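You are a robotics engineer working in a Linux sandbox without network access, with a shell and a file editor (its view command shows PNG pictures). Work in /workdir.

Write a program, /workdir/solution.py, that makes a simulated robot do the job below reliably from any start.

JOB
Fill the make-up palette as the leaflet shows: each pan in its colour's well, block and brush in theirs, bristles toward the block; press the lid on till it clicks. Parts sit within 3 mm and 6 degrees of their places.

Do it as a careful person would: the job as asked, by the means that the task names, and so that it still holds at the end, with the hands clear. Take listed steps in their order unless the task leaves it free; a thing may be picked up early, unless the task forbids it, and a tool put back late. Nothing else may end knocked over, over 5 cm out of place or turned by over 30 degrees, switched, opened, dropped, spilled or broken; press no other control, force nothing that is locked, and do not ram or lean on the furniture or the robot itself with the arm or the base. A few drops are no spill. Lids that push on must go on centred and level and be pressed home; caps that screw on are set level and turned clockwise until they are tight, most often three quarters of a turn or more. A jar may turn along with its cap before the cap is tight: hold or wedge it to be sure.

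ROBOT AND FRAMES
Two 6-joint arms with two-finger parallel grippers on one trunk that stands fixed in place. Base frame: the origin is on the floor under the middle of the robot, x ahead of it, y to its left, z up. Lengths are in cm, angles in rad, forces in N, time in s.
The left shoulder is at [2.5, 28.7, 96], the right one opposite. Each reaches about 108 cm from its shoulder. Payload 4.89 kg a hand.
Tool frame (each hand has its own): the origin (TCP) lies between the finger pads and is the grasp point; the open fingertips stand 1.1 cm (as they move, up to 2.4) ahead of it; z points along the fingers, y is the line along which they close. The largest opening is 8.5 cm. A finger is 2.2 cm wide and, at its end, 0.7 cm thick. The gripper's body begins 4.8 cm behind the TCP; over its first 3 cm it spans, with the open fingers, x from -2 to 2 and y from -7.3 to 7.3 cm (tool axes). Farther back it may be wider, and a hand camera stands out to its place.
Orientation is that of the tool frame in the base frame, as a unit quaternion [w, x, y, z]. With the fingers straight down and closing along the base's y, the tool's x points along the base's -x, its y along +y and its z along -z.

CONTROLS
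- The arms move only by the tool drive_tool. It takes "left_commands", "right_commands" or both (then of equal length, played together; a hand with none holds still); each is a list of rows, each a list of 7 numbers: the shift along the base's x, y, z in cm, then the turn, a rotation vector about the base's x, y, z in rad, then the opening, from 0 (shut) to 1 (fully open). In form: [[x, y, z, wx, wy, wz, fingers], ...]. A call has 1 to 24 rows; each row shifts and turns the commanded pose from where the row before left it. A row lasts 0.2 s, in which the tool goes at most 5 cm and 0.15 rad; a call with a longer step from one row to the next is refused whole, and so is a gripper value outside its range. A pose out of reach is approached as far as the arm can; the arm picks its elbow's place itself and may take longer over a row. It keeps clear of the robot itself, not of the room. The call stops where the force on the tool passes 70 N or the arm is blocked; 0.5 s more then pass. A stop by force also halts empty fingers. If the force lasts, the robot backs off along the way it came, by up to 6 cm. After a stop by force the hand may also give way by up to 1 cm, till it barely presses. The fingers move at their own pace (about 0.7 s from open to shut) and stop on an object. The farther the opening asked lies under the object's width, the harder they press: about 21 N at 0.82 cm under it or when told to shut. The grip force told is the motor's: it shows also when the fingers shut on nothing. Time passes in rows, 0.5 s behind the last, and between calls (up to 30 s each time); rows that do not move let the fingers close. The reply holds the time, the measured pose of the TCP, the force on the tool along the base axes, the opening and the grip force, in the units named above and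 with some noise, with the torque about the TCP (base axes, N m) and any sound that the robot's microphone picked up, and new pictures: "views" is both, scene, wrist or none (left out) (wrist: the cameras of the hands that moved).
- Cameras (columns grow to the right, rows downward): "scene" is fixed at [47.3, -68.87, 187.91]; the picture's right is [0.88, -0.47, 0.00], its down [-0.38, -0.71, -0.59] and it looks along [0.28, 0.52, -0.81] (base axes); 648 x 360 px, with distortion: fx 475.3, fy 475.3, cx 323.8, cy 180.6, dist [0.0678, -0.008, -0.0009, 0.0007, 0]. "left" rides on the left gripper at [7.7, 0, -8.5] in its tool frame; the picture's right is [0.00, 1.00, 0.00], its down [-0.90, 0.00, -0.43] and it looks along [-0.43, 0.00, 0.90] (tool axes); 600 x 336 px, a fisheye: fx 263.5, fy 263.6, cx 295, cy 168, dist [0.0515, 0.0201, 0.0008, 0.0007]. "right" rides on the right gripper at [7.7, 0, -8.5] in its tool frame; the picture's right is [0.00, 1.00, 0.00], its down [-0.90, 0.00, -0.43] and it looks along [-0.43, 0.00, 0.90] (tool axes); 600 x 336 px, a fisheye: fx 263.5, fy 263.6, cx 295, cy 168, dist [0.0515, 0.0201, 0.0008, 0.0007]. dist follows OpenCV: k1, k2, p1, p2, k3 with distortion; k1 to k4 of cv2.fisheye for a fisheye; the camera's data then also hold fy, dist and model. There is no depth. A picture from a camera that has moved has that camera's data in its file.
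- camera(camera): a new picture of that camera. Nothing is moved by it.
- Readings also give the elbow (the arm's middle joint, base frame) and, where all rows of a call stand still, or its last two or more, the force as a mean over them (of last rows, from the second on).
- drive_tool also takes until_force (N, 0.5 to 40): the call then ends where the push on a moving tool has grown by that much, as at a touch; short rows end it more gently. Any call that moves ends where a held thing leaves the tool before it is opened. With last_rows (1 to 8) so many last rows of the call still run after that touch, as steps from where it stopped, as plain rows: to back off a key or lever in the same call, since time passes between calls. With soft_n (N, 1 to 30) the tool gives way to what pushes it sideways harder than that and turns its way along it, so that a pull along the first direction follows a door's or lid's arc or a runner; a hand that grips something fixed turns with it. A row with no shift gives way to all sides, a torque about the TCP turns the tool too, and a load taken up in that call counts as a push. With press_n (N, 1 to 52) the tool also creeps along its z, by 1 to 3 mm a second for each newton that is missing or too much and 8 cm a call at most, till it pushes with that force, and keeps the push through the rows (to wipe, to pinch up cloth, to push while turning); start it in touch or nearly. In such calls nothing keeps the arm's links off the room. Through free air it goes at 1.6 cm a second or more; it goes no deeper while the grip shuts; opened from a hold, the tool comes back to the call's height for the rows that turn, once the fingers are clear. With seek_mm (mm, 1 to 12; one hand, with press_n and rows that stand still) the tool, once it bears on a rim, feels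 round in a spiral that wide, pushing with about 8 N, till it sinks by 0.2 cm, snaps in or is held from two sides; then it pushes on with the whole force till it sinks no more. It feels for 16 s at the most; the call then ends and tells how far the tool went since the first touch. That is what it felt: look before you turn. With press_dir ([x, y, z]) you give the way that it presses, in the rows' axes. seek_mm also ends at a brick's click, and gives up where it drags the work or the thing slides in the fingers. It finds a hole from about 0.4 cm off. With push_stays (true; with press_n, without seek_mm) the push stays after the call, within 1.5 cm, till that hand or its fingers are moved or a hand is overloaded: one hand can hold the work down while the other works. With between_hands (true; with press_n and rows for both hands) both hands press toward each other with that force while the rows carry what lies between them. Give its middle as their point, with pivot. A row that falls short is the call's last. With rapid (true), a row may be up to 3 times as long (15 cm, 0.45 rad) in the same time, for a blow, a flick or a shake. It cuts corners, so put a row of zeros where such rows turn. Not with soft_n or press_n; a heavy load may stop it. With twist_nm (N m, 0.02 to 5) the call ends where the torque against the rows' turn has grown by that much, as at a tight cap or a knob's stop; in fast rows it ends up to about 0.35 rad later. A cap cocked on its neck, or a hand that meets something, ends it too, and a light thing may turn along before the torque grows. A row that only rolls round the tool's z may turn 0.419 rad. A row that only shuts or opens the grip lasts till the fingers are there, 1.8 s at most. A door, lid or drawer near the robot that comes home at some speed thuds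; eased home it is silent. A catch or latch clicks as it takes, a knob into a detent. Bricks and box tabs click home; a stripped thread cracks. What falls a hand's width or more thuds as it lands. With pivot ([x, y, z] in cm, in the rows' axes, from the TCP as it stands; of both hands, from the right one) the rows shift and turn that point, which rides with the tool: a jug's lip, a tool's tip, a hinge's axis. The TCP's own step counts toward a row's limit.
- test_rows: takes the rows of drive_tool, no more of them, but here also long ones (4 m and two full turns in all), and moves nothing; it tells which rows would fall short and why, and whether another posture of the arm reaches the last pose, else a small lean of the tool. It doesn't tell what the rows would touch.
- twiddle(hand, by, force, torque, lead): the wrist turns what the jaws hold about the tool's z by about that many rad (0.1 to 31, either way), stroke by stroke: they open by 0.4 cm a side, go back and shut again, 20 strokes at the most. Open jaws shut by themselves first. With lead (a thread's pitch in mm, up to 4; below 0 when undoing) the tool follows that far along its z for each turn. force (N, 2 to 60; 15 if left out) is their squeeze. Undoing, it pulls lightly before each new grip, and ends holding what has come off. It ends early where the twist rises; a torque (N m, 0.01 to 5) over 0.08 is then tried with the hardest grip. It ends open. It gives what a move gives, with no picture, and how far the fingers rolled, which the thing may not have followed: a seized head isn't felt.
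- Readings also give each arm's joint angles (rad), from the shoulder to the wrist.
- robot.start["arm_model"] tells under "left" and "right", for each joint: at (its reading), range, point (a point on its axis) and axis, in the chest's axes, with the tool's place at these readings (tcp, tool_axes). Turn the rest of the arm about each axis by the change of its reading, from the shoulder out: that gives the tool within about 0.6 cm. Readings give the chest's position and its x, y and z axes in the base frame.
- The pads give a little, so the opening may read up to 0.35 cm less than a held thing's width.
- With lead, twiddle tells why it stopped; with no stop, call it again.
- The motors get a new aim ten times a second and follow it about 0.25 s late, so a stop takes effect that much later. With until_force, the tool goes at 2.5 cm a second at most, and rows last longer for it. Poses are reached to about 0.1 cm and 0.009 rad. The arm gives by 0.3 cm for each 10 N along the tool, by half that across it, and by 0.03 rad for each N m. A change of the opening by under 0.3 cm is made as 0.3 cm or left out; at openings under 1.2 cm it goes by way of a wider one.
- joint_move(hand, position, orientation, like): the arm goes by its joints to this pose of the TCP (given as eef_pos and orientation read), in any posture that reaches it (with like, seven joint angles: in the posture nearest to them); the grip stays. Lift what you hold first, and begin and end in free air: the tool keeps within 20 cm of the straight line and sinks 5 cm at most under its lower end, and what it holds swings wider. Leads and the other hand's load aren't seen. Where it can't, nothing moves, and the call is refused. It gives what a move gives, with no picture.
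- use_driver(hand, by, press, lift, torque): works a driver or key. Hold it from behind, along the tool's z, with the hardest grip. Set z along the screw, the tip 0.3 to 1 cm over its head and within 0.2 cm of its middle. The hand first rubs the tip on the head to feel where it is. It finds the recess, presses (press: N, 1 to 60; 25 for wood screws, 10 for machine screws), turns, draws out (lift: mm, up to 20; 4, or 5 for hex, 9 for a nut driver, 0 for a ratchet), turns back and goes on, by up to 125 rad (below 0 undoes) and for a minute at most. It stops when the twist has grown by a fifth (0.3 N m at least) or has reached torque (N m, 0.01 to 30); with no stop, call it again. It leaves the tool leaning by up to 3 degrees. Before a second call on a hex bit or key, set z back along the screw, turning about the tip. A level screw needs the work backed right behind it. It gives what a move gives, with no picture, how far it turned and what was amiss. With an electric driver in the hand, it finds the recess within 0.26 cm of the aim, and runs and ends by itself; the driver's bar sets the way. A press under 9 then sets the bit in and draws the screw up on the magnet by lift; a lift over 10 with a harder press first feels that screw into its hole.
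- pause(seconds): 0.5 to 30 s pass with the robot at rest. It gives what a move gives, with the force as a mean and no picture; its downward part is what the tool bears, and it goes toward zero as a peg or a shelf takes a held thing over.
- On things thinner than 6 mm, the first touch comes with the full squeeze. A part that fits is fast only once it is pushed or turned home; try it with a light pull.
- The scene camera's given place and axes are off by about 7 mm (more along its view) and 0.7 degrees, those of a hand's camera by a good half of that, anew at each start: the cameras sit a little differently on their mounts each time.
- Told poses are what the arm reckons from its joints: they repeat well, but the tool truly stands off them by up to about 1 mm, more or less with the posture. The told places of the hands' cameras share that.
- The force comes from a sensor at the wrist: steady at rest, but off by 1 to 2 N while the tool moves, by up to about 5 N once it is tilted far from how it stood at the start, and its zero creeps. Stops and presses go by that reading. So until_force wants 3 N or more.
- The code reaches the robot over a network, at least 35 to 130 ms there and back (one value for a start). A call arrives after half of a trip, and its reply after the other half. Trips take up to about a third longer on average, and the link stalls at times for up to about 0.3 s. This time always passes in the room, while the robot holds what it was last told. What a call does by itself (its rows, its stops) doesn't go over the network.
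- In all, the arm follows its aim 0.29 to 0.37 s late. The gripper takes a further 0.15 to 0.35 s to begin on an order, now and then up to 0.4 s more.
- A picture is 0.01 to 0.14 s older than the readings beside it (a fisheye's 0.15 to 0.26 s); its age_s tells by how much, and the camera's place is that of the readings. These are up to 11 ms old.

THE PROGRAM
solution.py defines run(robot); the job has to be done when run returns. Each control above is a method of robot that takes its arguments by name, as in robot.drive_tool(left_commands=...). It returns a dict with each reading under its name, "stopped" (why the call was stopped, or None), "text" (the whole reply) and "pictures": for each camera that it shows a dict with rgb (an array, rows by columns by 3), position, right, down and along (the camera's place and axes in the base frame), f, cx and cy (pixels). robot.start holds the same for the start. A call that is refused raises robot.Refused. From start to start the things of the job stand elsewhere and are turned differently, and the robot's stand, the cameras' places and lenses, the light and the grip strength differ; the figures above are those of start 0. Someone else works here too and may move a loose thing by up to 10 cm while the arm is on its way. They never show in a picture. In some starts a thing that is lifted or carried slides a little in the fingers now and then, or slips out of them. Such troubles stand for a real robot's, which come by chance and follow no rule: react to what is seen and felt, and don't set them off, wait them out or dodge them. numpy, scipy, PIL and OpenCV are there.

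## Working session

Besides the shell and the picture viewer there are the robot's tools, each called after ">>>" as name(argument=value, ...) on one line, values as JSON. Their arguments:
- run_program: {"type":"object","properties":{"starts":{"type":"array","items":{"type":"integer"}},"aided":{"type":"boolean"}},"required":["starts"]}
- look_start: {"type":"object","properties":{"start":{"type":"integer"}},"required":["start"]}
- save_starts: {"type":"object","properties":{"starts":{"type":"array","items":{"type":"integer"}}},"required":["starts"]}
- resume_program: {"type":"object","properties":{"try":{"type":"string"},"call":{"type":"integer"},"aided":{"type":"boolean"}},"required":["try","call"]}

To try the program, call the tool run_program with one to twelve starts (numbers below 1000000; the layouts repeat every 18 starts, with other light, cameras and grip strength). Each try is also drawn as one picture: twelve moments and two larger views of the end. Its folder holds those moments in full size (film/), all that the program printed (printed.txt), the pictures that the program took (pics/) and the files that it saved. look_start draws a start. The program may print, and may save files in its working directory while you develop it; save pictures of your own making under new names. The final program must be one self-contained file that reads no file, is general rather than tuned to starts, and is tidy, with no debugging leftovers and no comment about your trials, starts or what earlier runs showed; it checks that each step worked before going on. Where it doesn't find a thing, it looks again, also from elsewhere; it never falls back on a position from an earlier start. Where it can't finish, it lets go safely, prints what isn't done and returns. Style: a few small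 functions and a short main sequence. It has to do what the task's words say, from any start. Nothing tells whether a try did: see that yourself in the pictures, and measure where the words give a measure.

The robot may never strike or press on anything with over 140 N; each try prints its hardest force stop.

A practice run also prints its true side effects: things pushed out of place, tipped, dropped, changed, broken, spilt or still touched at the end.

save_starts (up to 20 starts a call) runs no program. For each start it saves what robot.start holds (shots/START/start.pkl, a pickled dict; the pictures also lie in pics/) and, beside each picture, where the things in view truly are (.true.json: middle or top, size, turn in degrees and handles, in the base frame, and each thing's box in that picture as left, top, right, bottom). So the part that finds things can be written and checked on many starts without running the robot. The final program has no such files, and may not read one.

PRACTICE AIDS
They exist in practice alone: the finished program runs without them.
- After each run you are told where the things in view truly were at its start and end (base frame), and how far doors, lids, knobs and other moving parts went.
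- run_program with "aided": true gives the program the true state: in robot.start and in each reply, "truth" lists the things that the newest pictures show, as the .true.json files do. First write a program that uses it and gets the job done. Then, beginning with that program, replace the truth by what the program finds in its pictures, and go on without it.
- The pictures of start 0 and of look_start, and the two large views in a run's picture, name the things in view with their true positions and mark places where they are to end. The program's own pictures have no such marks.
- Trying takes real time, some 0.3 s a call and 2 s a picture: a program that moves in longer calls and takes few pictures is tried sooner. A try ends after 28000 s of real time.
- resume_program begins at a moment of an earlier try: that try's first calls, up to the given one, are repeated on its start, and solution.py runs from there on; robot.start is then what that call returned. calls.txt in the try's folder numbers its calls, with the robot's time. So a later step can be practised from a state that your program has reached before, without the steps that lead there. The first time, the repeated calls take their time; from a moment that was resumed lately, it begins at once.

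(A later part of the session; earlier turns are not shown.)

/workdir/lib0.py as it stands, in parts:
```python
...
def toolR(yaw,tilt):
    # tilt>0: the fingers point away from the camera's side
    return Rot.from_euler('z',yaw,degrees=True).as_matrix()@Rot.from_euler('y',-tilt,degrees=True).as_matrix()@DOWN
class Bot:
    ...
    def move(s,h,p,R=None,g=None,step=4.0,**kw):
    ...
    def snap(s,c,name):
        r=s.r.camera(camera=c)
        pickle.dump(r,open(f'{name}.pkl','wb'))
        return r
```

>>> run_program(starts=[0], aided=true)

```text
start 0: the program ran to its end; ended at 22 s after 23 calls; force stops 0; side effects: none; picture: runs/002_start0/film.png
truly, at the start (base frame, cm): palette case middle [94.5, 7.4, 75.0], turned -91.0 degrees; white pan middle [84.6, -30.4, 74.6], turned 144.0 degrees; beige pan middle [81.2, 44.2, 74.6], turned -21.0 degrees; brown pan middle [79.4, -29.9, 74.6], turned -173.0 degrees; black pan middle [91.9, 34.8, 75.0], turned -103.0 degrees; yellow pan middle [79.0, 36.5, 75.0], turned 167.0 degrees; orange pan middle [89.9, -30.3, 74.6], turned -83.0 degrees; red pan middle [90.2, 28.7, 75.0], turned -170.0 degrees; pink pan middle [86.1, -14.2, 75.0], turned -100.0 degrees; green pan middle [91.0, -14.9, 75.0], turned 160.0 degrees; teal pan middle [85.0, 28.1, 75.0], turned 99.0 degrees; blue pan middle [75.7, 41.9, 74.6], turned 95.0 degrees; purple pan middle [80.3, -14.2, 75.0], turned -91.0 degrees; blending block middle [97.2, 27.1, 75.1], turned -35.0 degrees; lip brush middle [96.8, -17.3, 75.0], turned -6.0 degrees; palette lid middle [73.9, 7.7, 75.9], turned -93.0 degrees
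truly, at the end (base frame, cm): palette case middle [94.5, 7.4, 75.0], turned -91.0 degrees; white pan middle [84.6, -30.4, 74.6], turned 144.0 degrees; beige pan middle [81.2, 44.2, 74.6], turned -21.0 degrees; brown pan middle [79.4, -29.9, 74.6], turned -173.0 degrees; black pan middle [91.9, 34.8, 75.0], turned -103.0 degrees; yellow pan middle [79.0, 36.5, 75.0], turned 167.0 degrees; orange pan middle [89.9, -30.3, 74.6], turned -83.0 degrees; red pan middle [90.2, 28.7, 75.0], turned -170.0 degrees; pink pan middle [86.1, -14.2, 75.0], turned -100.0 degrees; green pan middle [91.0, -14.9, 75.0], turned 160.0 degrees; teal pan middle [85.0, 28.1, 75.0], turned 99.0 degrees; blue pan middle [75.7, 41.9, 74.6], turned 95.0 degrees; purple pan middle [80.3, -14.2, 75.0], turned -91.0 degrees; blending block middle [97.2, 27.1, 75.1], turned -35.0 degrees; lip brush middle [96.8, -17.3, 75.0], turned -6.0 degrees; palette lid middle [73.9, 7.7, 75.9], turned -93.0 degrees
e reaches the last pose from here; it does with the tool turned by [0.0, -0.524, 0.0] rad about the base axes)', 'right hand would fall short': 'row 1 (row 1: joint 3 at its end (1 is at the shoulder); short by 3.1 cm and 0.0 rad; no clear posture reaches the last pose from here; it does with the tool turned by [0.0, -0.524, 0.0] rad about the base axes)', 'truth': [{'name': 'palette case', 'centre': [94.5, 7.4, 75.0], 'size': [24.4, 15.2, 2.0], 'yaw': -91.0, 'tilt': 0, 'foot_top_z': [74.0, 76.0]}, {'name': 'white pan', 'centre': [84.6, -30.4, 74.6], 'size': [2.8, 2.8, 1.3], 'yaw': 144.0, 'tilt': 0, 'foot_top_z': [74.0, 75.3]}, {'name': 'beige pan', 'centre': [81.2, 44.2, 74.6], 'size': [2.8, 2.8, 1.3], 'yaw': -21.0, 'tilt': 0, 'foot_top_z': [74.0, 75.3]}, {'name': 'brown pan', 'centre': [79.4, -29.9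, 74.6], 'size': [2.8, 2.8, 1.3], 'yaw': -173.0, 'tilt': 0, 'foot_top_z': [74.0, 75.3]}, {'name': 'black pan', 'centre': [91.9, 34.8, 75.0], 'size': [2.8, 2.8, 1.3], 'yaw': -103.0, 'tilt': 0, 'foot_top_z': [74.4, 75.7]}, {'name': 'yellow pan', 'centre': [79.0, 36.5, 75.0], 'size': [2.8, 2.8, 1.3], 'yaw': 167.0, 'tilt': 0, 'foot_top_z': [74.4, 75.7]}, {'name': 'orange pan', 'centre': [89.9, -30.3, 74.6], 'size': [2.8, 2.8, 1.3], 'yaw': -83.0, 'tilt': 0, 'foot_top_z': [74.0, 75.3]}, {'name': 'red pan', 'centre': [90.2, 28.7, 75.0], 'size': [2.8, 2.8, 1.3], 'yaw': -170.0, 'tilt': 0, 'foot_top_z': [74.4, 75.7]}, {'name': 'pink pan', 'centre': [86.1, -14.2, 75.0], 'size': [2.8, 2.8, 1.3], 'yaw': -100.0, 'tilt': 0, 'foot_top_z': [74.4, 75.7]}, {'name': 'green pan', 'centre': [91.0, -14.9, 75.0], 'size': [2.8, 2.8, 1.3], 'yaw': 160.0, 'tilt': 0, 'foot_top_z': [74.4, 75.7]}, {'name': 'teal pan', 'centre': [85.0, 28.1, 75.0], 'size': [2.8, 2.8, 1.3], 'yaw': 99.0, 'tilt': 0, 'foot_top_z': [74.4, 75.7]}, {'name': 'blue pan', 'centre': [75.7, 41.9, 74.6], 'size': [2.8, 2.8, 1.3], 'yaw': 95.0, 'tilt': 0, 'foot_top_z': [74.0, 75.3]}, {'name': 'purple pan', 'centre': [80.3, -14.2, 75.0], 'size': [2.8, 2.8, 1.3], 'yaw': -91.0, 'tilt': 0, 'foot_top_z': [74.4, 75.7]}, {'name': 'blending block', 'centre': [97.2, 27.1, 75.1], 'size': [4.0, 4.0, 1.5], 'yaw': -35.0, 'tilt': 0, 'foot_top_z': [74.4, 75.9]}, {'name': 'lip brush', 'centre': [96.8, -17.3, 75.0], 'size': [1.0, 7.2, 1.2], 'yaw': -6.0, 'tilt': 0, 'foot_top_z': [74.4, 75.6]}, {'name': 'palette lid', 'centre': [73.9, 7.7, 75.9], 'size': [24.4, 15.2, 3.8], 'yaw': -93.0, 'tilt': 0, 'foot_top_z': [74.0, 77.8]}], 'pictures': {}}
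```

```bash
cd /workdir; ls runs/002_start0 runs/002_start0/*/; cut -c1-700 runs/002_start0/printed.txt; cat runs/002_start0/calls.txt | cut -c1-200
```

```text
runs/002_start0:
a0.pkl
a1.pkl
a10.pkl
a2.pkl
a3.pkl
a4.pkl
a5.pkl
a6.pkl
a7.pkl
a8.pkl
a9.pkl
calls.txt
film
film.png
pics
printed.txt
solution.py

runs/002_start0/film/:
00_0s.png
01_0s.png
02_5s.png
03_5s.png
04_12s.png
05_12s.png
06_18s.png
07_18s.png
08_22s.png
09_22s.png
10_22s.png
11_22s.png

runs/002_start0/pics/:
000_left.json
000_left.png
000_right.json
000_right.png
000_scene.json
000_scene.png
002_left.json
002_left.png
004_left.json
004_left.png
007_left.json
007_left.png
009_left.json
009_left.png
011_left.json
011_left.png
013_left.json
013_left.png
016_left.json
016_left.png
018_left.json
018_left.png
020_left.json
020_left.png
024_right.json
024_right.png
025_scene.json
025_scene.png
['Refused', 'start']
{'palette case': {'name': 'palette case', 'centre': [94.5, 7.4, 75.0], 'size': [24.4, 15.2, 2.0], 'yaw': -91.0, 'tilt': 0, 'foot_top_z': [74.0, 76.0]}, 'white pan': {'name': 'white pan', 'centre': [84.6, -30.4, 74.6], 'size': [2.8, 2.8, 1.3], 'yaw': 144.0, 'tilt': 0, 'foot_top_z': [74.0, 75.3]}, 'beige pan': {'name': 'beige pan', 'centre': [81.2, 44.2, 74.6], 'size': [2.8, 2.8, 1.3], 'yaw': -21.0, 'tilt': 0, 'foot_top_z': [74.0, 75.3]}, 'brown pan': {'name': 'brown pan', 'centre': [79.4, -29.9, 74.6], 'size': [2.8, 2.8, 1.3], 'yaw': -173.0, 'tilt': 0, 'foot_top_z': [74.0, 75.3]}, 'black pan': {'name': 'black pan', 'centre': [91.9, 34.8, 75.0], 'size': [2.8, 2.8, 1.3], 'yaw': -103.0, 'tilt': 
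move left [85 17 98] err [0.01 0.   0.02] rot [0.001 0.008 0.003] t 2.5 F [0.2, -0.7, -1.1] gap 8.52 None
taken
dict_keys(['stopped', 'text', 'taken', 'truth', 'pictures'])
move left [95 17 98] err [ 0.01  0.01 -0.04] rot [-0.003 -0.003  0.001] t 4.0 F [0.6, 0.8, -1.4] gap 8.52 None
move left [95 17 88] err [0.01 0.02 0.03] rot [ 0.001 -0.004 -0.002] t 5.5 F [0.4, 0.0, -0.1] gap 8.52 None
move left [92 12 85] err [ 0.02 -0.07 -0.11] rot [-0.002 -0.004 -0.002] t 7.1 F [0.2, 0.4, -0.7] gap 8.52 None
time_s: 7.1
left_eef_pos: [92.02, 11.93, 84.89]
left_orientation: [0.089, 0.001, 0.996, -0.001]
left_contact_force: [0.2, 0.4, -0.7]
left_torque: [-0.07, 0.0, 0.01]
left_finger_gap: 8.52
left_finger_force: 0.1
left_joint angles: [0.197, 1.1, 0.0, 0.684, 1.958, 1.604, 0.194]
left_elbow: [42.99, 33.91, 115.3]
right_eef_pos: [51.86, -29.21, 106.08]
right_orientation: [0.0, 0.0, 1.0, 0.0]
right_contact_force: [0.4, -0.4, -0.4]
right_torque: [0.05, 0.06, 0.0]
right_finger_gap: 8.52
right_finger_force: 0.1
right_joint angles: [-0.012, -0.063, 0.0, 1.843, 1.78, 1.571, -0.012]
right_elbow: [3.31, -41.31, 138.4]
left joints allow a turn about the tool's z of: [3.142, -2.793]
chest position: [0.0, 0.0, 95.99]
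chest axes: [[1.0, 0.0, -0.0001], [0.0, 1.0, 0.0001], [0.0001, -0.0001, 1.0]]
move left [92 12 80] err [0.   0.08 0.05] rot [ 0.002  0.004 -0.002] t 8.4 F [0.2, 0.3, -0.3] gap 8.52 None
move left [92  3 80] err [ 0.02  0.03 -0.02] rot [0.004 0.001 0.001] t 10.0 F [0.1, 0.6, -0.6] gap 8.52 None
move left [75  8 86] err [-0.05 -0.09  0.01] rot [-0.006 -0.008  0.004] t 11.9 F [0.5, 0.2, -0.2] gap 8.52 None
move left [85 35 86] err [ 0.04  0.09 -0.04] rot [-0.004  0.006  0.002] t 14.4 F [0.1, -0.3, -0.4] gap 8.52 None
move left [90 29 80] err [-0.03 -0.07  0.01] rot [ 0.008  0.006 -0.008] t 15.8 F [0.4, -0.2, 0.0] gap 8.52 None
move left [80 35 90] err [ 0.    0.07 -0.01] rot [-0.004 -0.006  0.004] t 17.6 F [0.6, -0.7, -0.4] gap 8.52 None
move right [ 92 -17  82] err [ 0.07 -0.02  0.11] rot [ 0.003  0.002 -0.006] t 21.8 F [-0.8, 0.0, 0.1] gap 8.52 None
{'stopped': None, 'text': 'right hand would fall short: row 1 (row 1: joint 3 at its end (1 is at the shoulder); short by 3.1 cm and 0.0 rad; no clear posture reaches the last pose from here; it does with the tool turned by [0.0, -0.524, 0.0] rad about the base axes)', 'right hand would fall short': 'row 1 (row 1: joint 3 at its end (1 is at the shoulder); short by 3.1 cm and 0.0 rad; no clear posture reaches the last pose from here; it does with the tool turned by [0.0, -0.524, 0.0] rad about the base axes)', 'truth': [{'name': 'palette case', 'centre': [94.5, 7.4, 75.0], 'size': [24.4, 15.2, 2.0], 'yaw': -91.0, 'tilt': 0, 'foot_top_z': [74.0, 76.0]}, {'name': 'white pan', 'centre': [84.6, 
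1 2.5 s drive_tool
2 2.6 s camera
3 4.0 s drive_tool
4 4.1 s camera
5 5.5 s drive_tool
6 5.6 s camera
7 7.1 s drive_tool
8 7.2 s camera
9 8.4 s drive_tool
10 8.7 s camera
11 10.0 s drive_tool
12 10.2 s camera
13 11.9 s drive_tool
14 12.0 s camera
15 14.4 s drive_tool
16 14.5 s camera
17 15.8 s drive_tool
18 16.0 s camera
19 17.6 s drive_tool
20 21.8 s drive_tool
21 21.9 s camera
22 22.1 s camera
23 22.2 s test_rows
```

View /workdir/runs/002_start0/film.png

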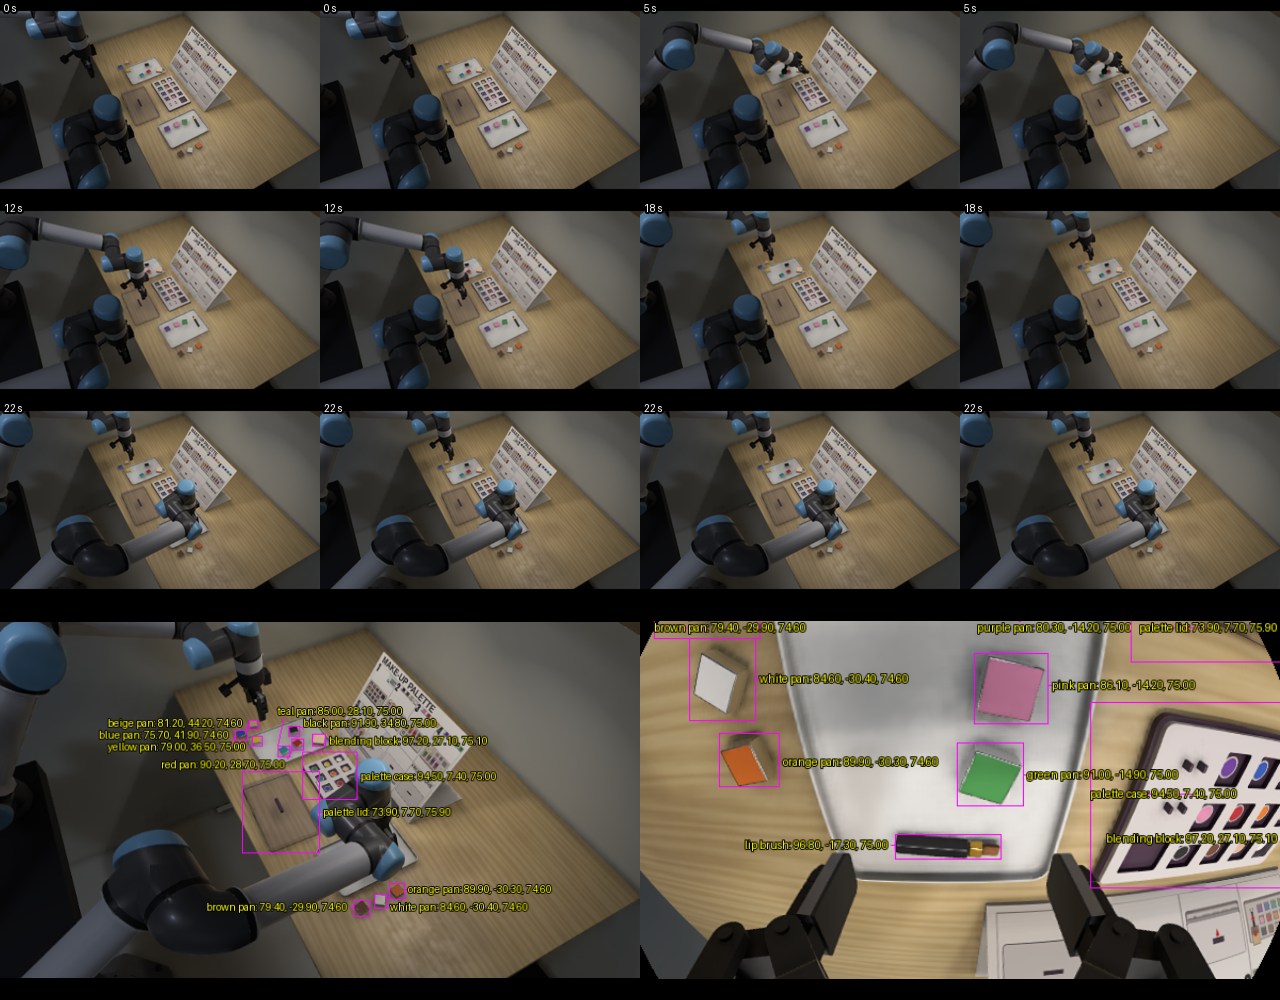

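```bash
cd /workdir; python3 -c "
import cv2,numpy as np
P='runs/002_start0/pics/'
def L(n,s=2): return cv2.resize(cv2.rotate(cv2.imread(P+n+'.png'),cv2.ROTATE_180),None,fx=s,fy=s,interpolation=cv2.INTER_CUBIC)
cv2.imwrite('tmp/a.png',np.vstack([L('002_left'),L('004_left')]))
cv2.imwrite('tmp/b.png',np.vstack([L('007_left'),L('009_left')]))
cv2.imwrite('tmp/c.png',np.vstack([L('011_left'),L('013_left')]))
cv2.imwrite('tmp/d.png',np.vstack([L('016_left'),L('020_left')]))
"
```

```text
(no output)
```

View /workdir/tmp/a.png

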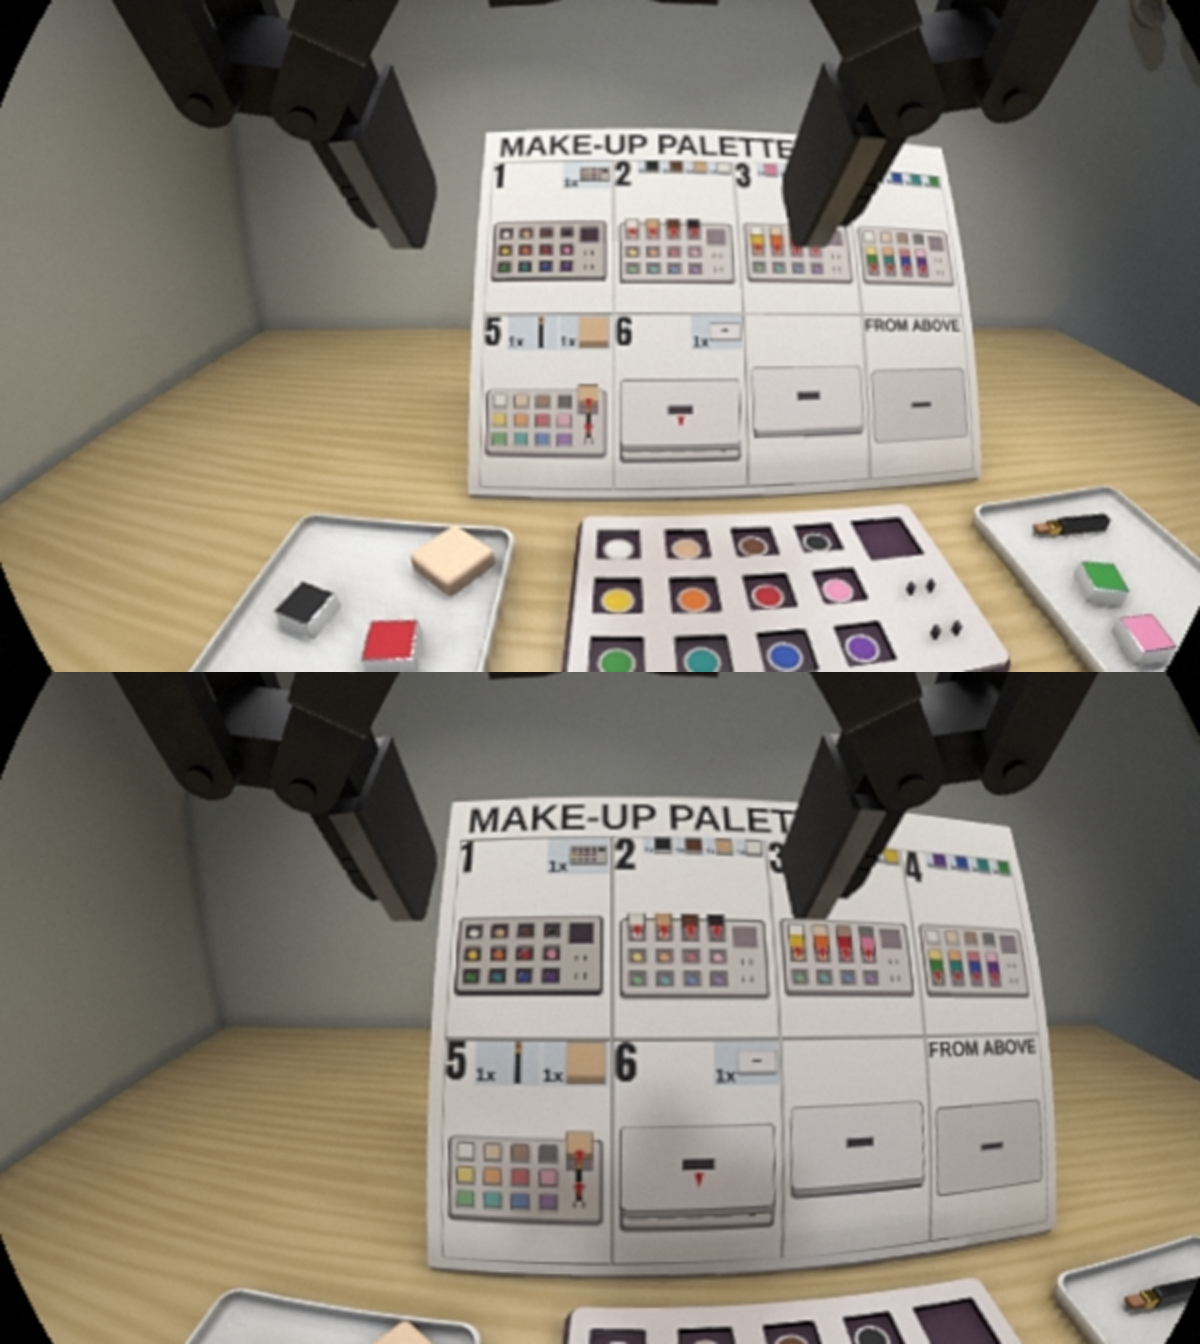

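View /workdir/tmp/c.png

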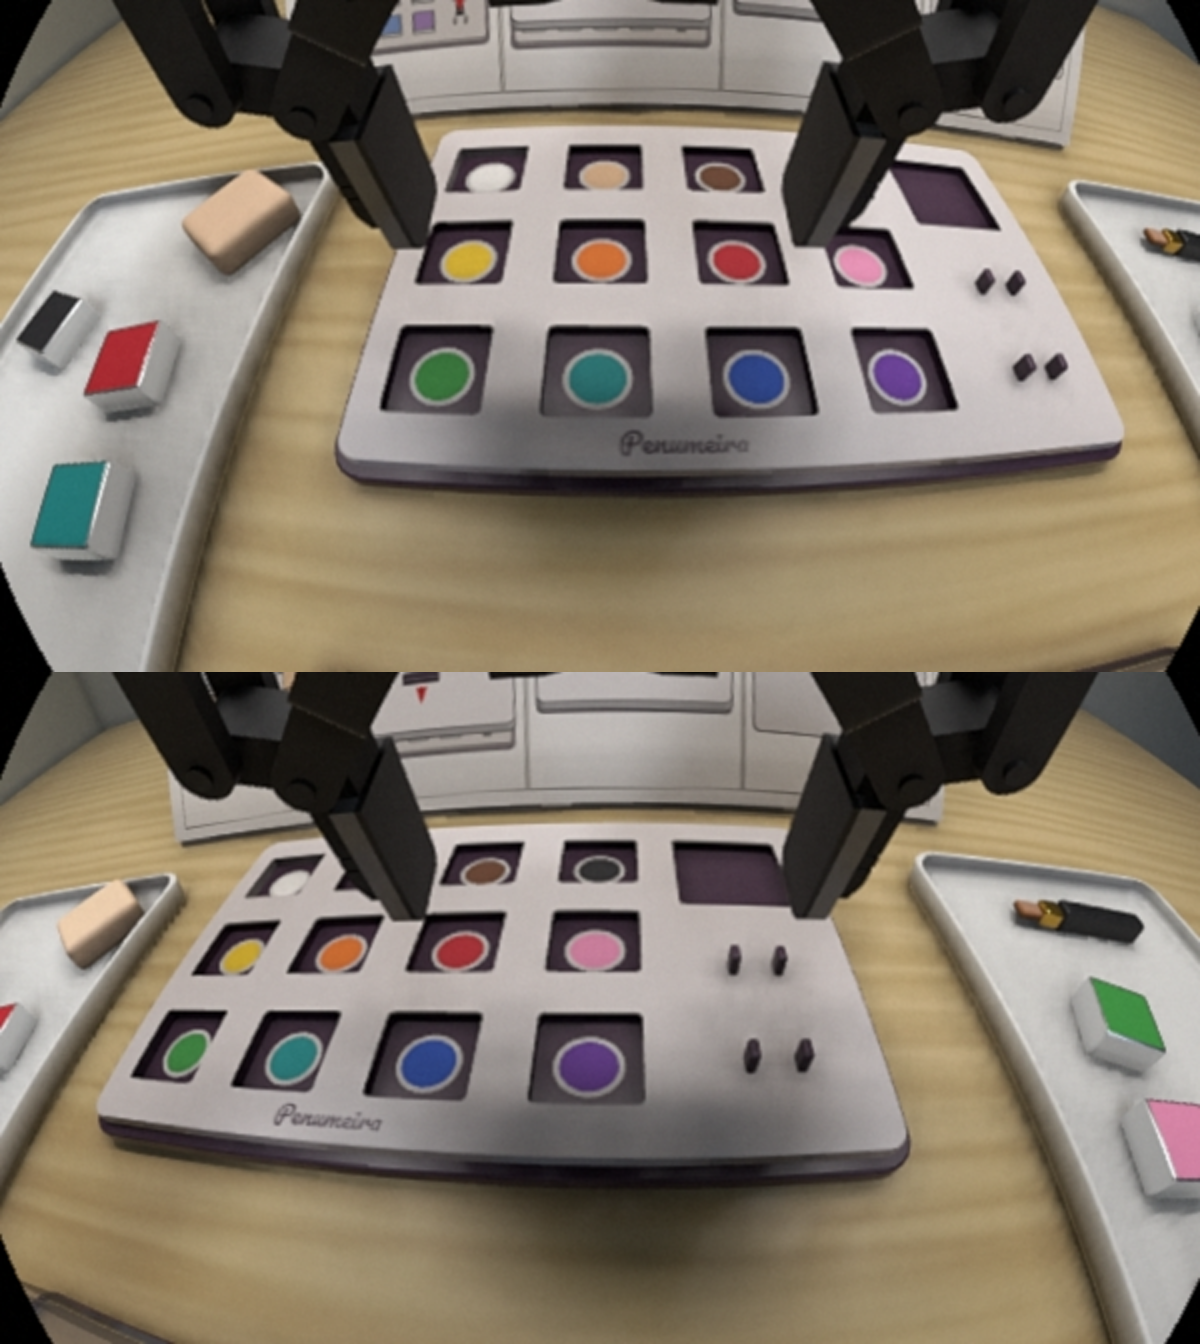

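View /workdir/tmp/d.png

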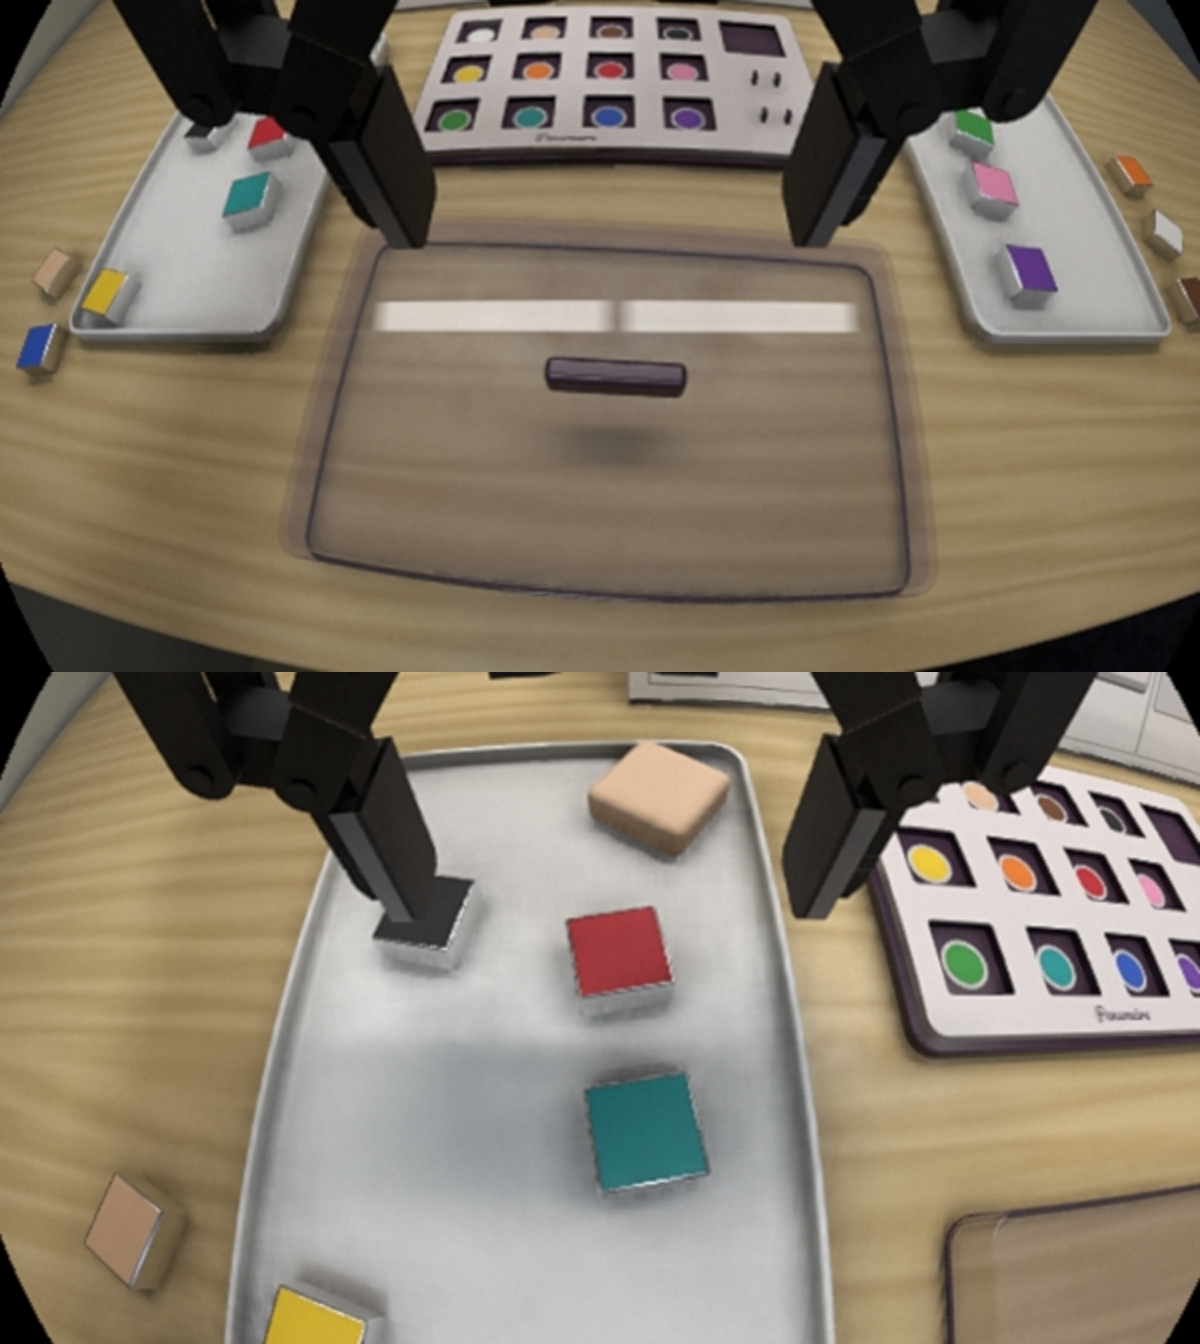

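```bash
cd /workdir; cat > geo.py <<'EOF'
import numpy as np, cv2, pickle
def project(p,P):
    A=np.array([p['right'],p['down'],p['along']]); q=(np.asarray(P,float)-p['position'])@A.T
    x,y,z=q[...,0],q[...,1],q[...,2]; k=p['dist']
    if p['model']=='fisheye':
        r=np.hypot(x,y)+1e-9; t=np.arctan2(r,z); t2=t*t
        s=t*(1+t2*(k[0]+t2*(k[1]+t2*(k[2]+t2*k[3]))))/r; u,v=x*s,y*s
    else:
        x,y=x/z,y/z; r2=x*x+y*y; s=1+r2*(k[0]+r2*(k[1]+r2*k[4]))
        u=x*s+2*k[2]*x*y+k[3]*(r2+2*x*x); v=y*s+k[2]*(r2+2*y*y)+2*k[3]*x*y
    return np.stack([p['f']*u+p['cx'],p['fy']*v+p['cy']],-1)
def ortho(p,c,yaw,z,w,h,res):
    a=np.radians(yaw); ex=np.array([np.cos(a),np.sin(a)]); ey=np.array([-ex[1],ex[0]])
    u=(np.arange(int(w/res))+.5)*res-w/2; v=h/2-(np.arange(int(h/res))+.5)*res
    U,V=np.meshgrid(u,v); P=np.dstack([c[0]+U*ex[0]+V*ey[0],c[1]+U*ex[1]+V*ey[1],np.full_like(U,z)])
    m=project(p,P).astype(np.float32)
    return cv2.remap(p['rgb'],m[...,0],m[...,1],cv2.INTER_CUBIC)
def load(f):
    r=pickle.load(open(f,'rb')); return list(r['pictures'].values())[0]
EOF
python3 -c "
from geo import *
ims=[]
for n in ['a4','a5']:
    p=load(f'runs/002_start0/{n}.pkl')
    o=ortho(p,(94.5,7.4),-91,75.5,28,18,0.025).copy()
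    for i in range(-14,15): cv2.line(o,(560+i*40,0),(560+i*40,12 if i%5 else 30),(255,0,0),1)
    for i in range(-9,10): cv2.line(o,(0,360+i*40),(12 if i%5 else 30,360+i*40),(255,0,0),1)
    ims.append(o)
cv2.imwrite('tmp/a.png',np.vstack(ims)[:,:,::-1])
"
```

```text
(no output)
```

View /workdir/tmp/a.png

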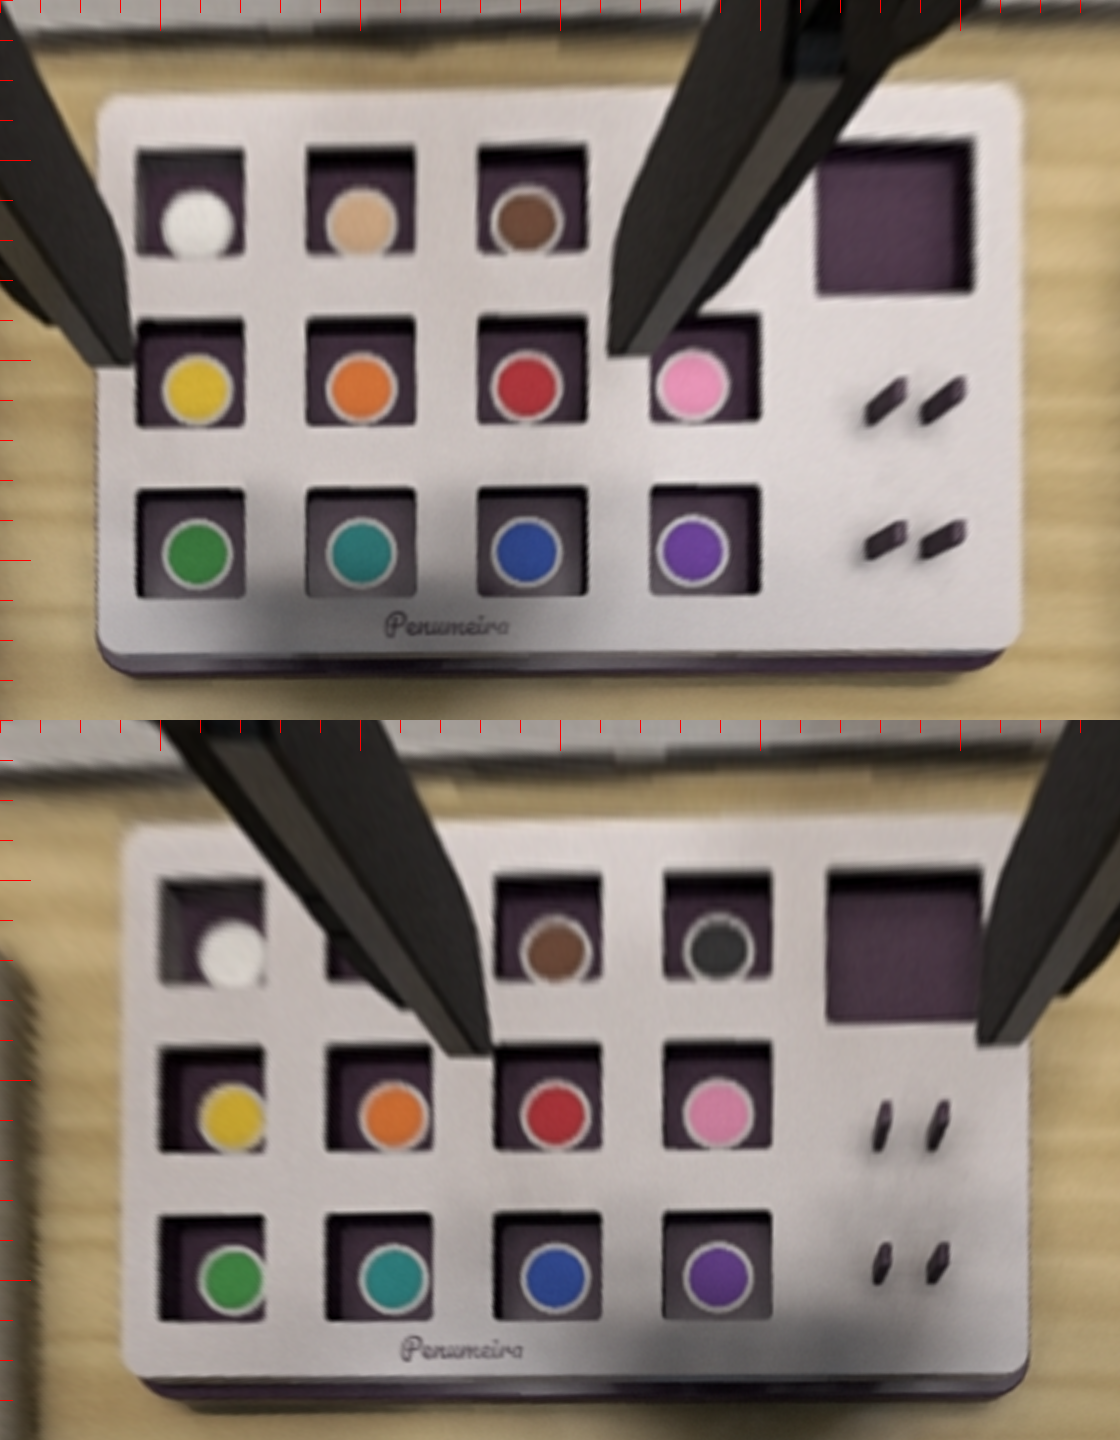

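>>> look_start(start=2)

```text
time_s: 0.0
left_eef_pos: [53.32, 17.23, 102.45]
left_orientation: [0.0, 0.001, 1.0, 0.0]
left_contact_force: [0.0, 0.0, 0.0]
left_torque: [0.0, 0.0, 0.0]
left_finger_gap: 8.52
left_finger_force: 0.1
left_joint angles: [0.229, 0.099, 0.0, 1.772, 1.873, 1.571, 0.227]
left_elbow: [10.0, 40.42, 138.3]
right_eef_pos: [68.52, -38.7, 106.05]
right_orientation: [0.001, 0.001, 1.0, 0.0]
right_contact_force: [0.0, 0.0, 0.0]
right_torque: [0.0, 0.0, 0.0]
right_finger_gap: 8.52
right_finger_force: 0.0
right_joint angles: [-0.162, 0.298, 0.0, 1.435, 1.735, 1.571, -0.162]
right_elbow: [18.4, -43.29, 136.6]
chest position: [-0.01, -0.0, 96.0]
chest axes: [[1.0, -0.0004, 0.0], [0.0004, 1.0, 0.0], [0.0, 0.0, 1.0]]
pictures: runs/003_start2/pics/000_scene.png, runs/003_start2/pics/000_right.png, runs/003_start2/pics/000_left.png
```

View /workdir/runs/003_start2/pics/000_scene.png

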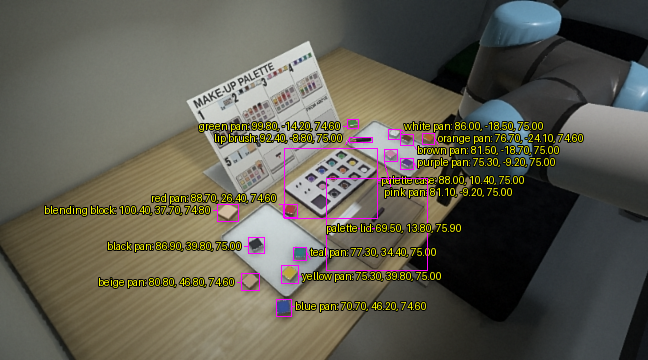

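```bash
cd /workdir; python3 -c "
from geo import *
import json
ims=[]
for s in range(18):
    d=pickle.load(open(f'shots/{s}/start.pkl','rb'))
    T={t['name']:t for t in json.load(open(f'shots/{s}/pics/000_scene.true.json'))['things']}
    c=T['palette case']['centre']
    o=ortho(d['pictures']['scene'],(c[0]+0,c[1]),-90,75,42,36,0.15).copy()
    cv2.putText(o,str(s),(5,25),0,0.8,(255,255,0),2)
    ims.append(o)
ims+= [ims[0]*0]*2
cv2.imwrite('tmp/a.png',np.vstack([np.hstack(ims[i*5:i*5+5]) for i in range(4)])[:,:,::-1])
"
```

```text
(no output)
```

View /workdir/tmp/a.png

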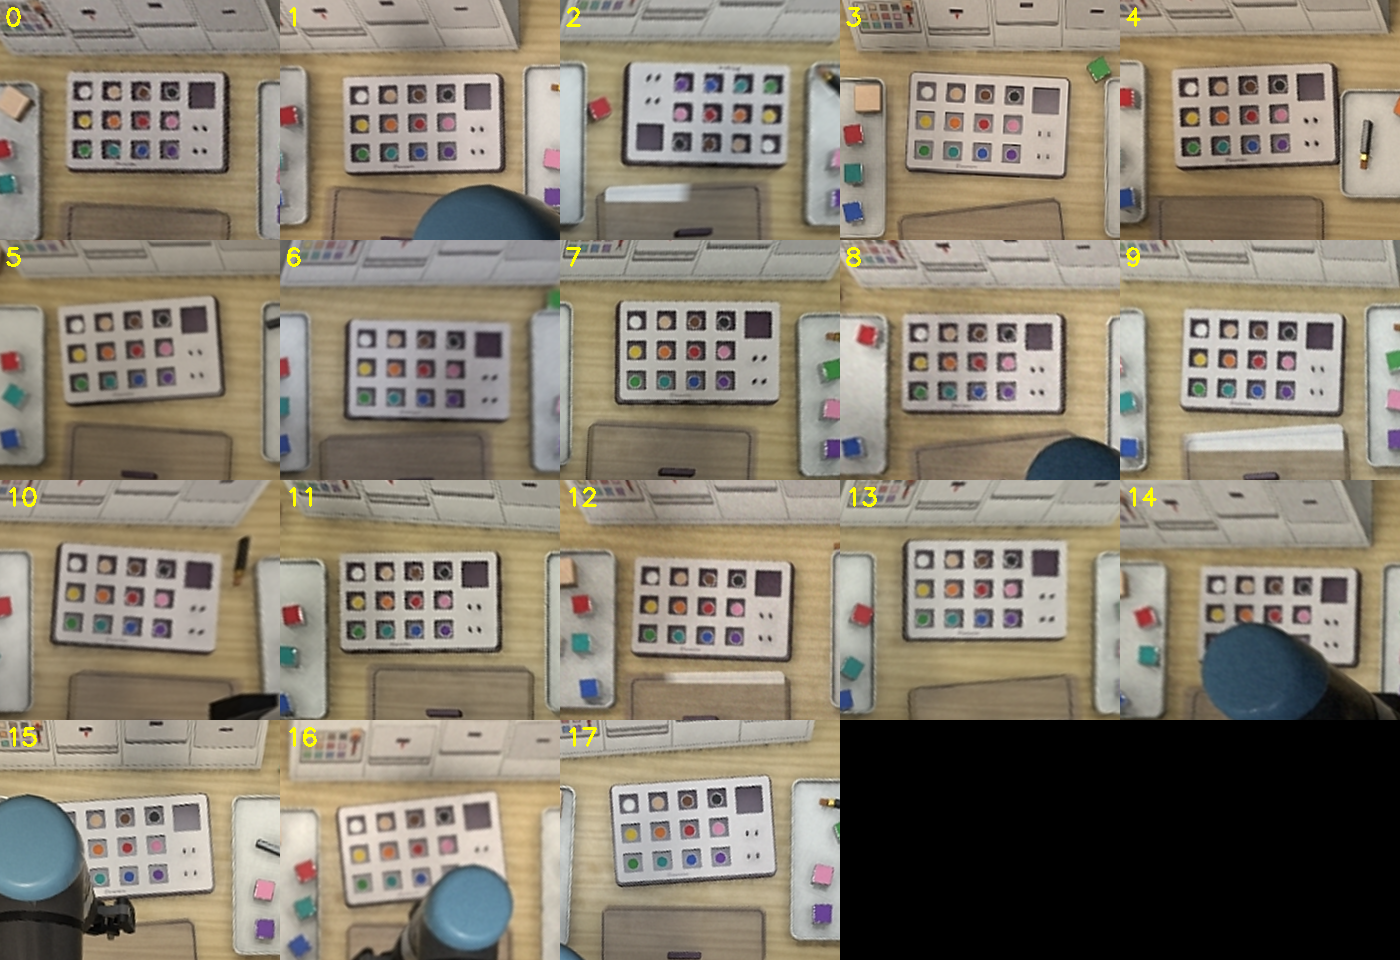

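```bash
cd /workdir; cat lib0.py > solution.py; cat >> solution.py <<'EOF'
def touch(b,h,xy,R,z0,z1):
    b.move(h,[*xy,z0],R)
    n=int((z0-z1)/0.1)
    r=b.r.drive_tool(**{h+'_commands':[[0,0,-0.1,0,0,0,b.grip[h]]]*n},until_force=3); b.last=r
    print('TOUCH',xy,r[h+'_eef_pos'],r[h+'_contact_force'],r['stopped'],r[h+'_finger_gap'])
    r=b.r.pause(seconds=0.5); b.last=r
    print('   rest',r[h+'_eef_pos'],r[h+'_contact_force'])
    b.move(h,[*xy,z0+1],R)
def run(robot):
    b=Bot(robot)
    T={t['name']:t for t in robot.start['truth']}
    c=np.array(T['palette case']['centre'])
    h='left'
    k=0
    for dx,dy,z,yaw,tilt in [(0,0,86,0,0),(3,0,82,0,0),(3,3,82,40,0),(3,-3,82,-40,0),(0,3,83,90,0),(0,-3,83,-90,0),(4,0,80,0,25),(0,0,92,0,-15),(0,0,84,-160,20)]:
        b.move(h,[c[0]+dx,c[1]+dy,z],toolR(yaw,tilt)); b.snap(h,f'L{k}'); k+=1
    b.snap('scene','S0')
    b.move(h,[c[0],c[1],85],toolR(-80,0))
    b.move(h,[c[0],c[1],82],toolR(0,0))
    for i in range(6):
        r=robot.drive_tool(left_commands=[[0.03,0,0,0,0,0,1]]); print(r['left_eef_pos'],r['left_orientation'])
    for i in range(3):
        r=robot.drive_tool(left_commands=[[0,0,0,0,0,0,1]]); print(r['left_eef_pos'],r['left_orientation'])
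    for i in range(6):
        r=robot.drive_tool(left_commands=[[-0.03,0,0,0,0,0,1]]); print(r['left_eef_pos'],r['left_orientation'])
    b.last=r
    R=toolR(0,0)
    for g in [1,0.55,0.45,0.33,0.0]:
        b.move(h,[c[0],c[1],82],R,g=g); r=robot.drive_tool(left_commands=[[0,0,0,0,0,0,g]]*4); b.last=r
        b.snap(h,f'G{int(g*100)}')
        touch(b,h,[c[0]+1,c[1]+16.5],R,78,75.7) if 0 else None
    # plate, table
    b.move(h,[88,52,82],R,g=0)
    for g in [0,0.33,0.5,1]:
        b.grip[h]=g; b.last=robot.drive_tool(left_commands=[[0,0,0,0,0,0,g]])
        touch(b,h,[88,59],R,77,74.7)
    b.move(h,[88,59,84],R,g=0)
    b.move(h,[c[0],c[1],84],R)
    touch(b,h,[c[0]-2.1,c[1]+2.8],R,78.2,76)
    b.move(h,[70,40,95],R,g=1)
    h='right';k=0
    b.move(h,[80,0,95],R)
    for dx,dy,z,yaw,tilt in [(0,0,86,0,10),(3,0,82,0,15),(3,3,82,40,15),(3,-3,82,-40,20),(-3,3,83,90,10),(4,0,80,0,25)]:
        b.move(h,[c[0]+dx,c[1]+dy,z],toolR(yaw,tilt)); b.snap(h,f'R{k}'); k+=1
EOF
```

```text
(no output)
```

>>> run_program(starts=[7], aided=true)

```text
start 7: the program ran to its end; ended at 114 s after 92 calls; force stops 0; side effects: none; picture: runs/004_start7/film.png
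truly, at the start (base frame, cm): palette case middle [88.4, 14.6, 75.0], turned -90.0 degrees; white pan middle [83.7, -20.2, 74.6], turned -47.0 degrees; beige pan middle [80.4, 52.3, 74.6], turned -169.0 degrees; brown pan middle [80.0, -11.7, 75.0], turned -74.0 degrees; black pan middle [85.1, 44.4, 75.0], turned -1.0 degrees; yellow pan middle [75.3, 44.8, 75.0], turned -87.0 degrees; orange pan middle [85.8, -11.5, 75.0], turned -92.0 degrees; red pan middle [86.9, 38.2, 75.0], turned -81.0 degrees; pink pan middle [79.8, -5.1, 75.0], turned -98.0 degrees; green pan middle [85.6, -4.9, 75.0], turned -77.0 degrees; teal pan middle [81.1, 38.2, 75.0], turned -89.0 degrees; blue pan middle [73.5, 37.6, 75.0], turned -83.0 degrees; purple pan middle [74.0, -5.3, 75.0], turned -89.0 degrees; blending block middle [91.8, 41.5, 75.1], turned -84.0 degrees; lip brush middle [90.6, -7.9, 75.0], turned -4.0 degrees; palette lid middle [69.9, 18.8, 75.9], turned -92.0 degrees
truly, at the end (base frame, cm): palette case middle [88.4, 14.6, 75.0], turned -90.0 degrees; white pan middle [83.7, -20.2, 74.6], turned -47.0 degrees; beige pan middle [80.4, 52.3, 74.6], turned -169.0 degrees; brown pan middle [80.0, -11.7, 75.0], turned -74.0 degrees; black pan middle [85.1, 44.4, 75.0], turned -1.0 degrees; yellow pan middle [75.3, 44.8, 75.0], turned -87.0 degrees; orange pan middle [85.8, -11.5, 75.0], turned -92.0 degrees; red pan middle [86.9, 38.2, 75.0], turned -81.0 degrees; pink pan middle [79.8, -5.1, 75.0], turned -98.0 degrees; green pan middle [85.6, -4.9, 75.0], turned -77.0 degrees; teal pan middle [81.1, 38.2, 75.0], turned -89.0 degrees; blue pan middle [73.5, 37.6, 75.0], turned -83.0 degrees; purple pan middle [74.0, -5.3, 75.0], turned -89.0 degrees; blending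 block middle [91.8, 41.5, 75.1], turned -84.0 degrees; lip brush middle [90.6, -7.9, 75.0], turned -4.0 degrees; palette lid middle [69.9, 18.8, 75.9], turned -92.0 degrees
e force on the tool changed by as much as was asked; the commanded pose now lies on the row's line, as far along as the tool got 4.29
   rest [88.02, 58.97, 76.19] [0.0, -0.1, 1.0]
move left [88 59 78] err [-0.09  0.05  0.  ] rot [-0.004  0.     0.004] t 82.1 F [0.4, -0.4, -0.4] gap 4.29 None
move left [88 59 77] err [ 0.02 -0.06 -0.02] rot [0.002 0.006 0.004] t 84.5 F [-0.5, -0.4, 0.5] gap 8.51 None
TOUCH [88, 59] [88.01, 58.97, 75.05] [-0.5, 0.1, 1.1] stopped in row 22 (left hand): the force on the tool changed by as much as was asked; the commanded pose now lies on the row's line, as far along as the tool got 8.51
   rest [88.02, 58.96, 75.06] [-0.3, -0.1, 1.1]
move left [88 59 78] err [ 0.08  0.05 -0.06] rot [0.002 0.004 0.004] t 91.4 F [0.1, 0.4, 0.3] gap 8.51 None
move left [88 59 84] err [-0.07 -0.03  0.08] rot [-0.004 -0.006 -0.006] t 93.1 F [-0.3, -0.4, 0.3] gap 0.0 None
move left [88.4 14.6 84. ] err [ 0.01 -0.06 -0.03] rot [0.002 0.002 0.004] t 96.2 F [0.4, 0.1, 0.3] gap 0.0 None
move left [86.3 17.4 78.2] err [0.02 0.04 0.03] rot [-0.002  0.     0.004] t 97.2 F [0.0, -0.1, 0.1] gap 0.0 None
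TOUCH [np.float64(86.30000000000001), np.float64(17.4)] [86.31, 17.43, 77.6] [-0.4, -0.1, 1.4] stopped in row 9 (left hand): the force on the tool changed by as much as was asked; the commanded pose now lies on the row's line, as far along as the tool got 0.0
   rest [86.31, 17.43, 77.6] [0.2, -0.6, 0.3]
move left [86.3 17.4 79.2] err [ 0.01  0.03 -0.02] rot [ 0.     0.002 -0.006] t 101.5 F [0.2, -0.1, -0.8] gap 0.0 None
move left [70 40 95] err [0.   0.02 0.01] rot [-0.004 -0.006  0.   ] t 104.0 F [0.1, -0.3, -0.5] gap 8.51 None
move right [80  0 95] err [-0.04  0.05 -0.06] rot [-0.002  0.002  0.   ] t 106.7 F [-0.1, -0.1, -0.2] gap 8.51 None
move right [88.4 14.6 86. ] err [-4.04 -6.97  4.24] rot [ 0.004  0.081 -0.002] t 108.0 F [-0.3, 0.0, 0.0] gap 8.51 None
move right [91.4 14.6 82. ] err [-6.67 -6.54  7.48] rot [ 0.004  0.146 -0.001] t 108.9 F [-0.1, 0.2, -0.3] gap 8.51 None
move right [91.4 17.6 82. ] err [-6.27 -8.9   6.85] rot [-0.037  0.122 -0.642] t 109.9 F [0.1, 0.1, -0.3] gap 8.51 None
move right [91.4 11.6 82. ] err [-5.89 -2.68  6.26] rot [0.079 0.185 0.692] t 110.8 F [0.3, 0.2, 0.1] gap 8.51 None
move right [85.4 17.6 83. ] err [-0.08 -6.33  3.65] rot [-1.000e-03  1.400e-02 -1.114e+00] t 112.5 F [0.2, 0.6, 0.0] gap 8.51 None
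move right [92.4 14.6 80. ] err [-5.51 -2.64  5.  ] rot [-0.035  0.198  0.343] t 113.7 F [0.1, 0.4, -0.2] gap 8.51 None
```

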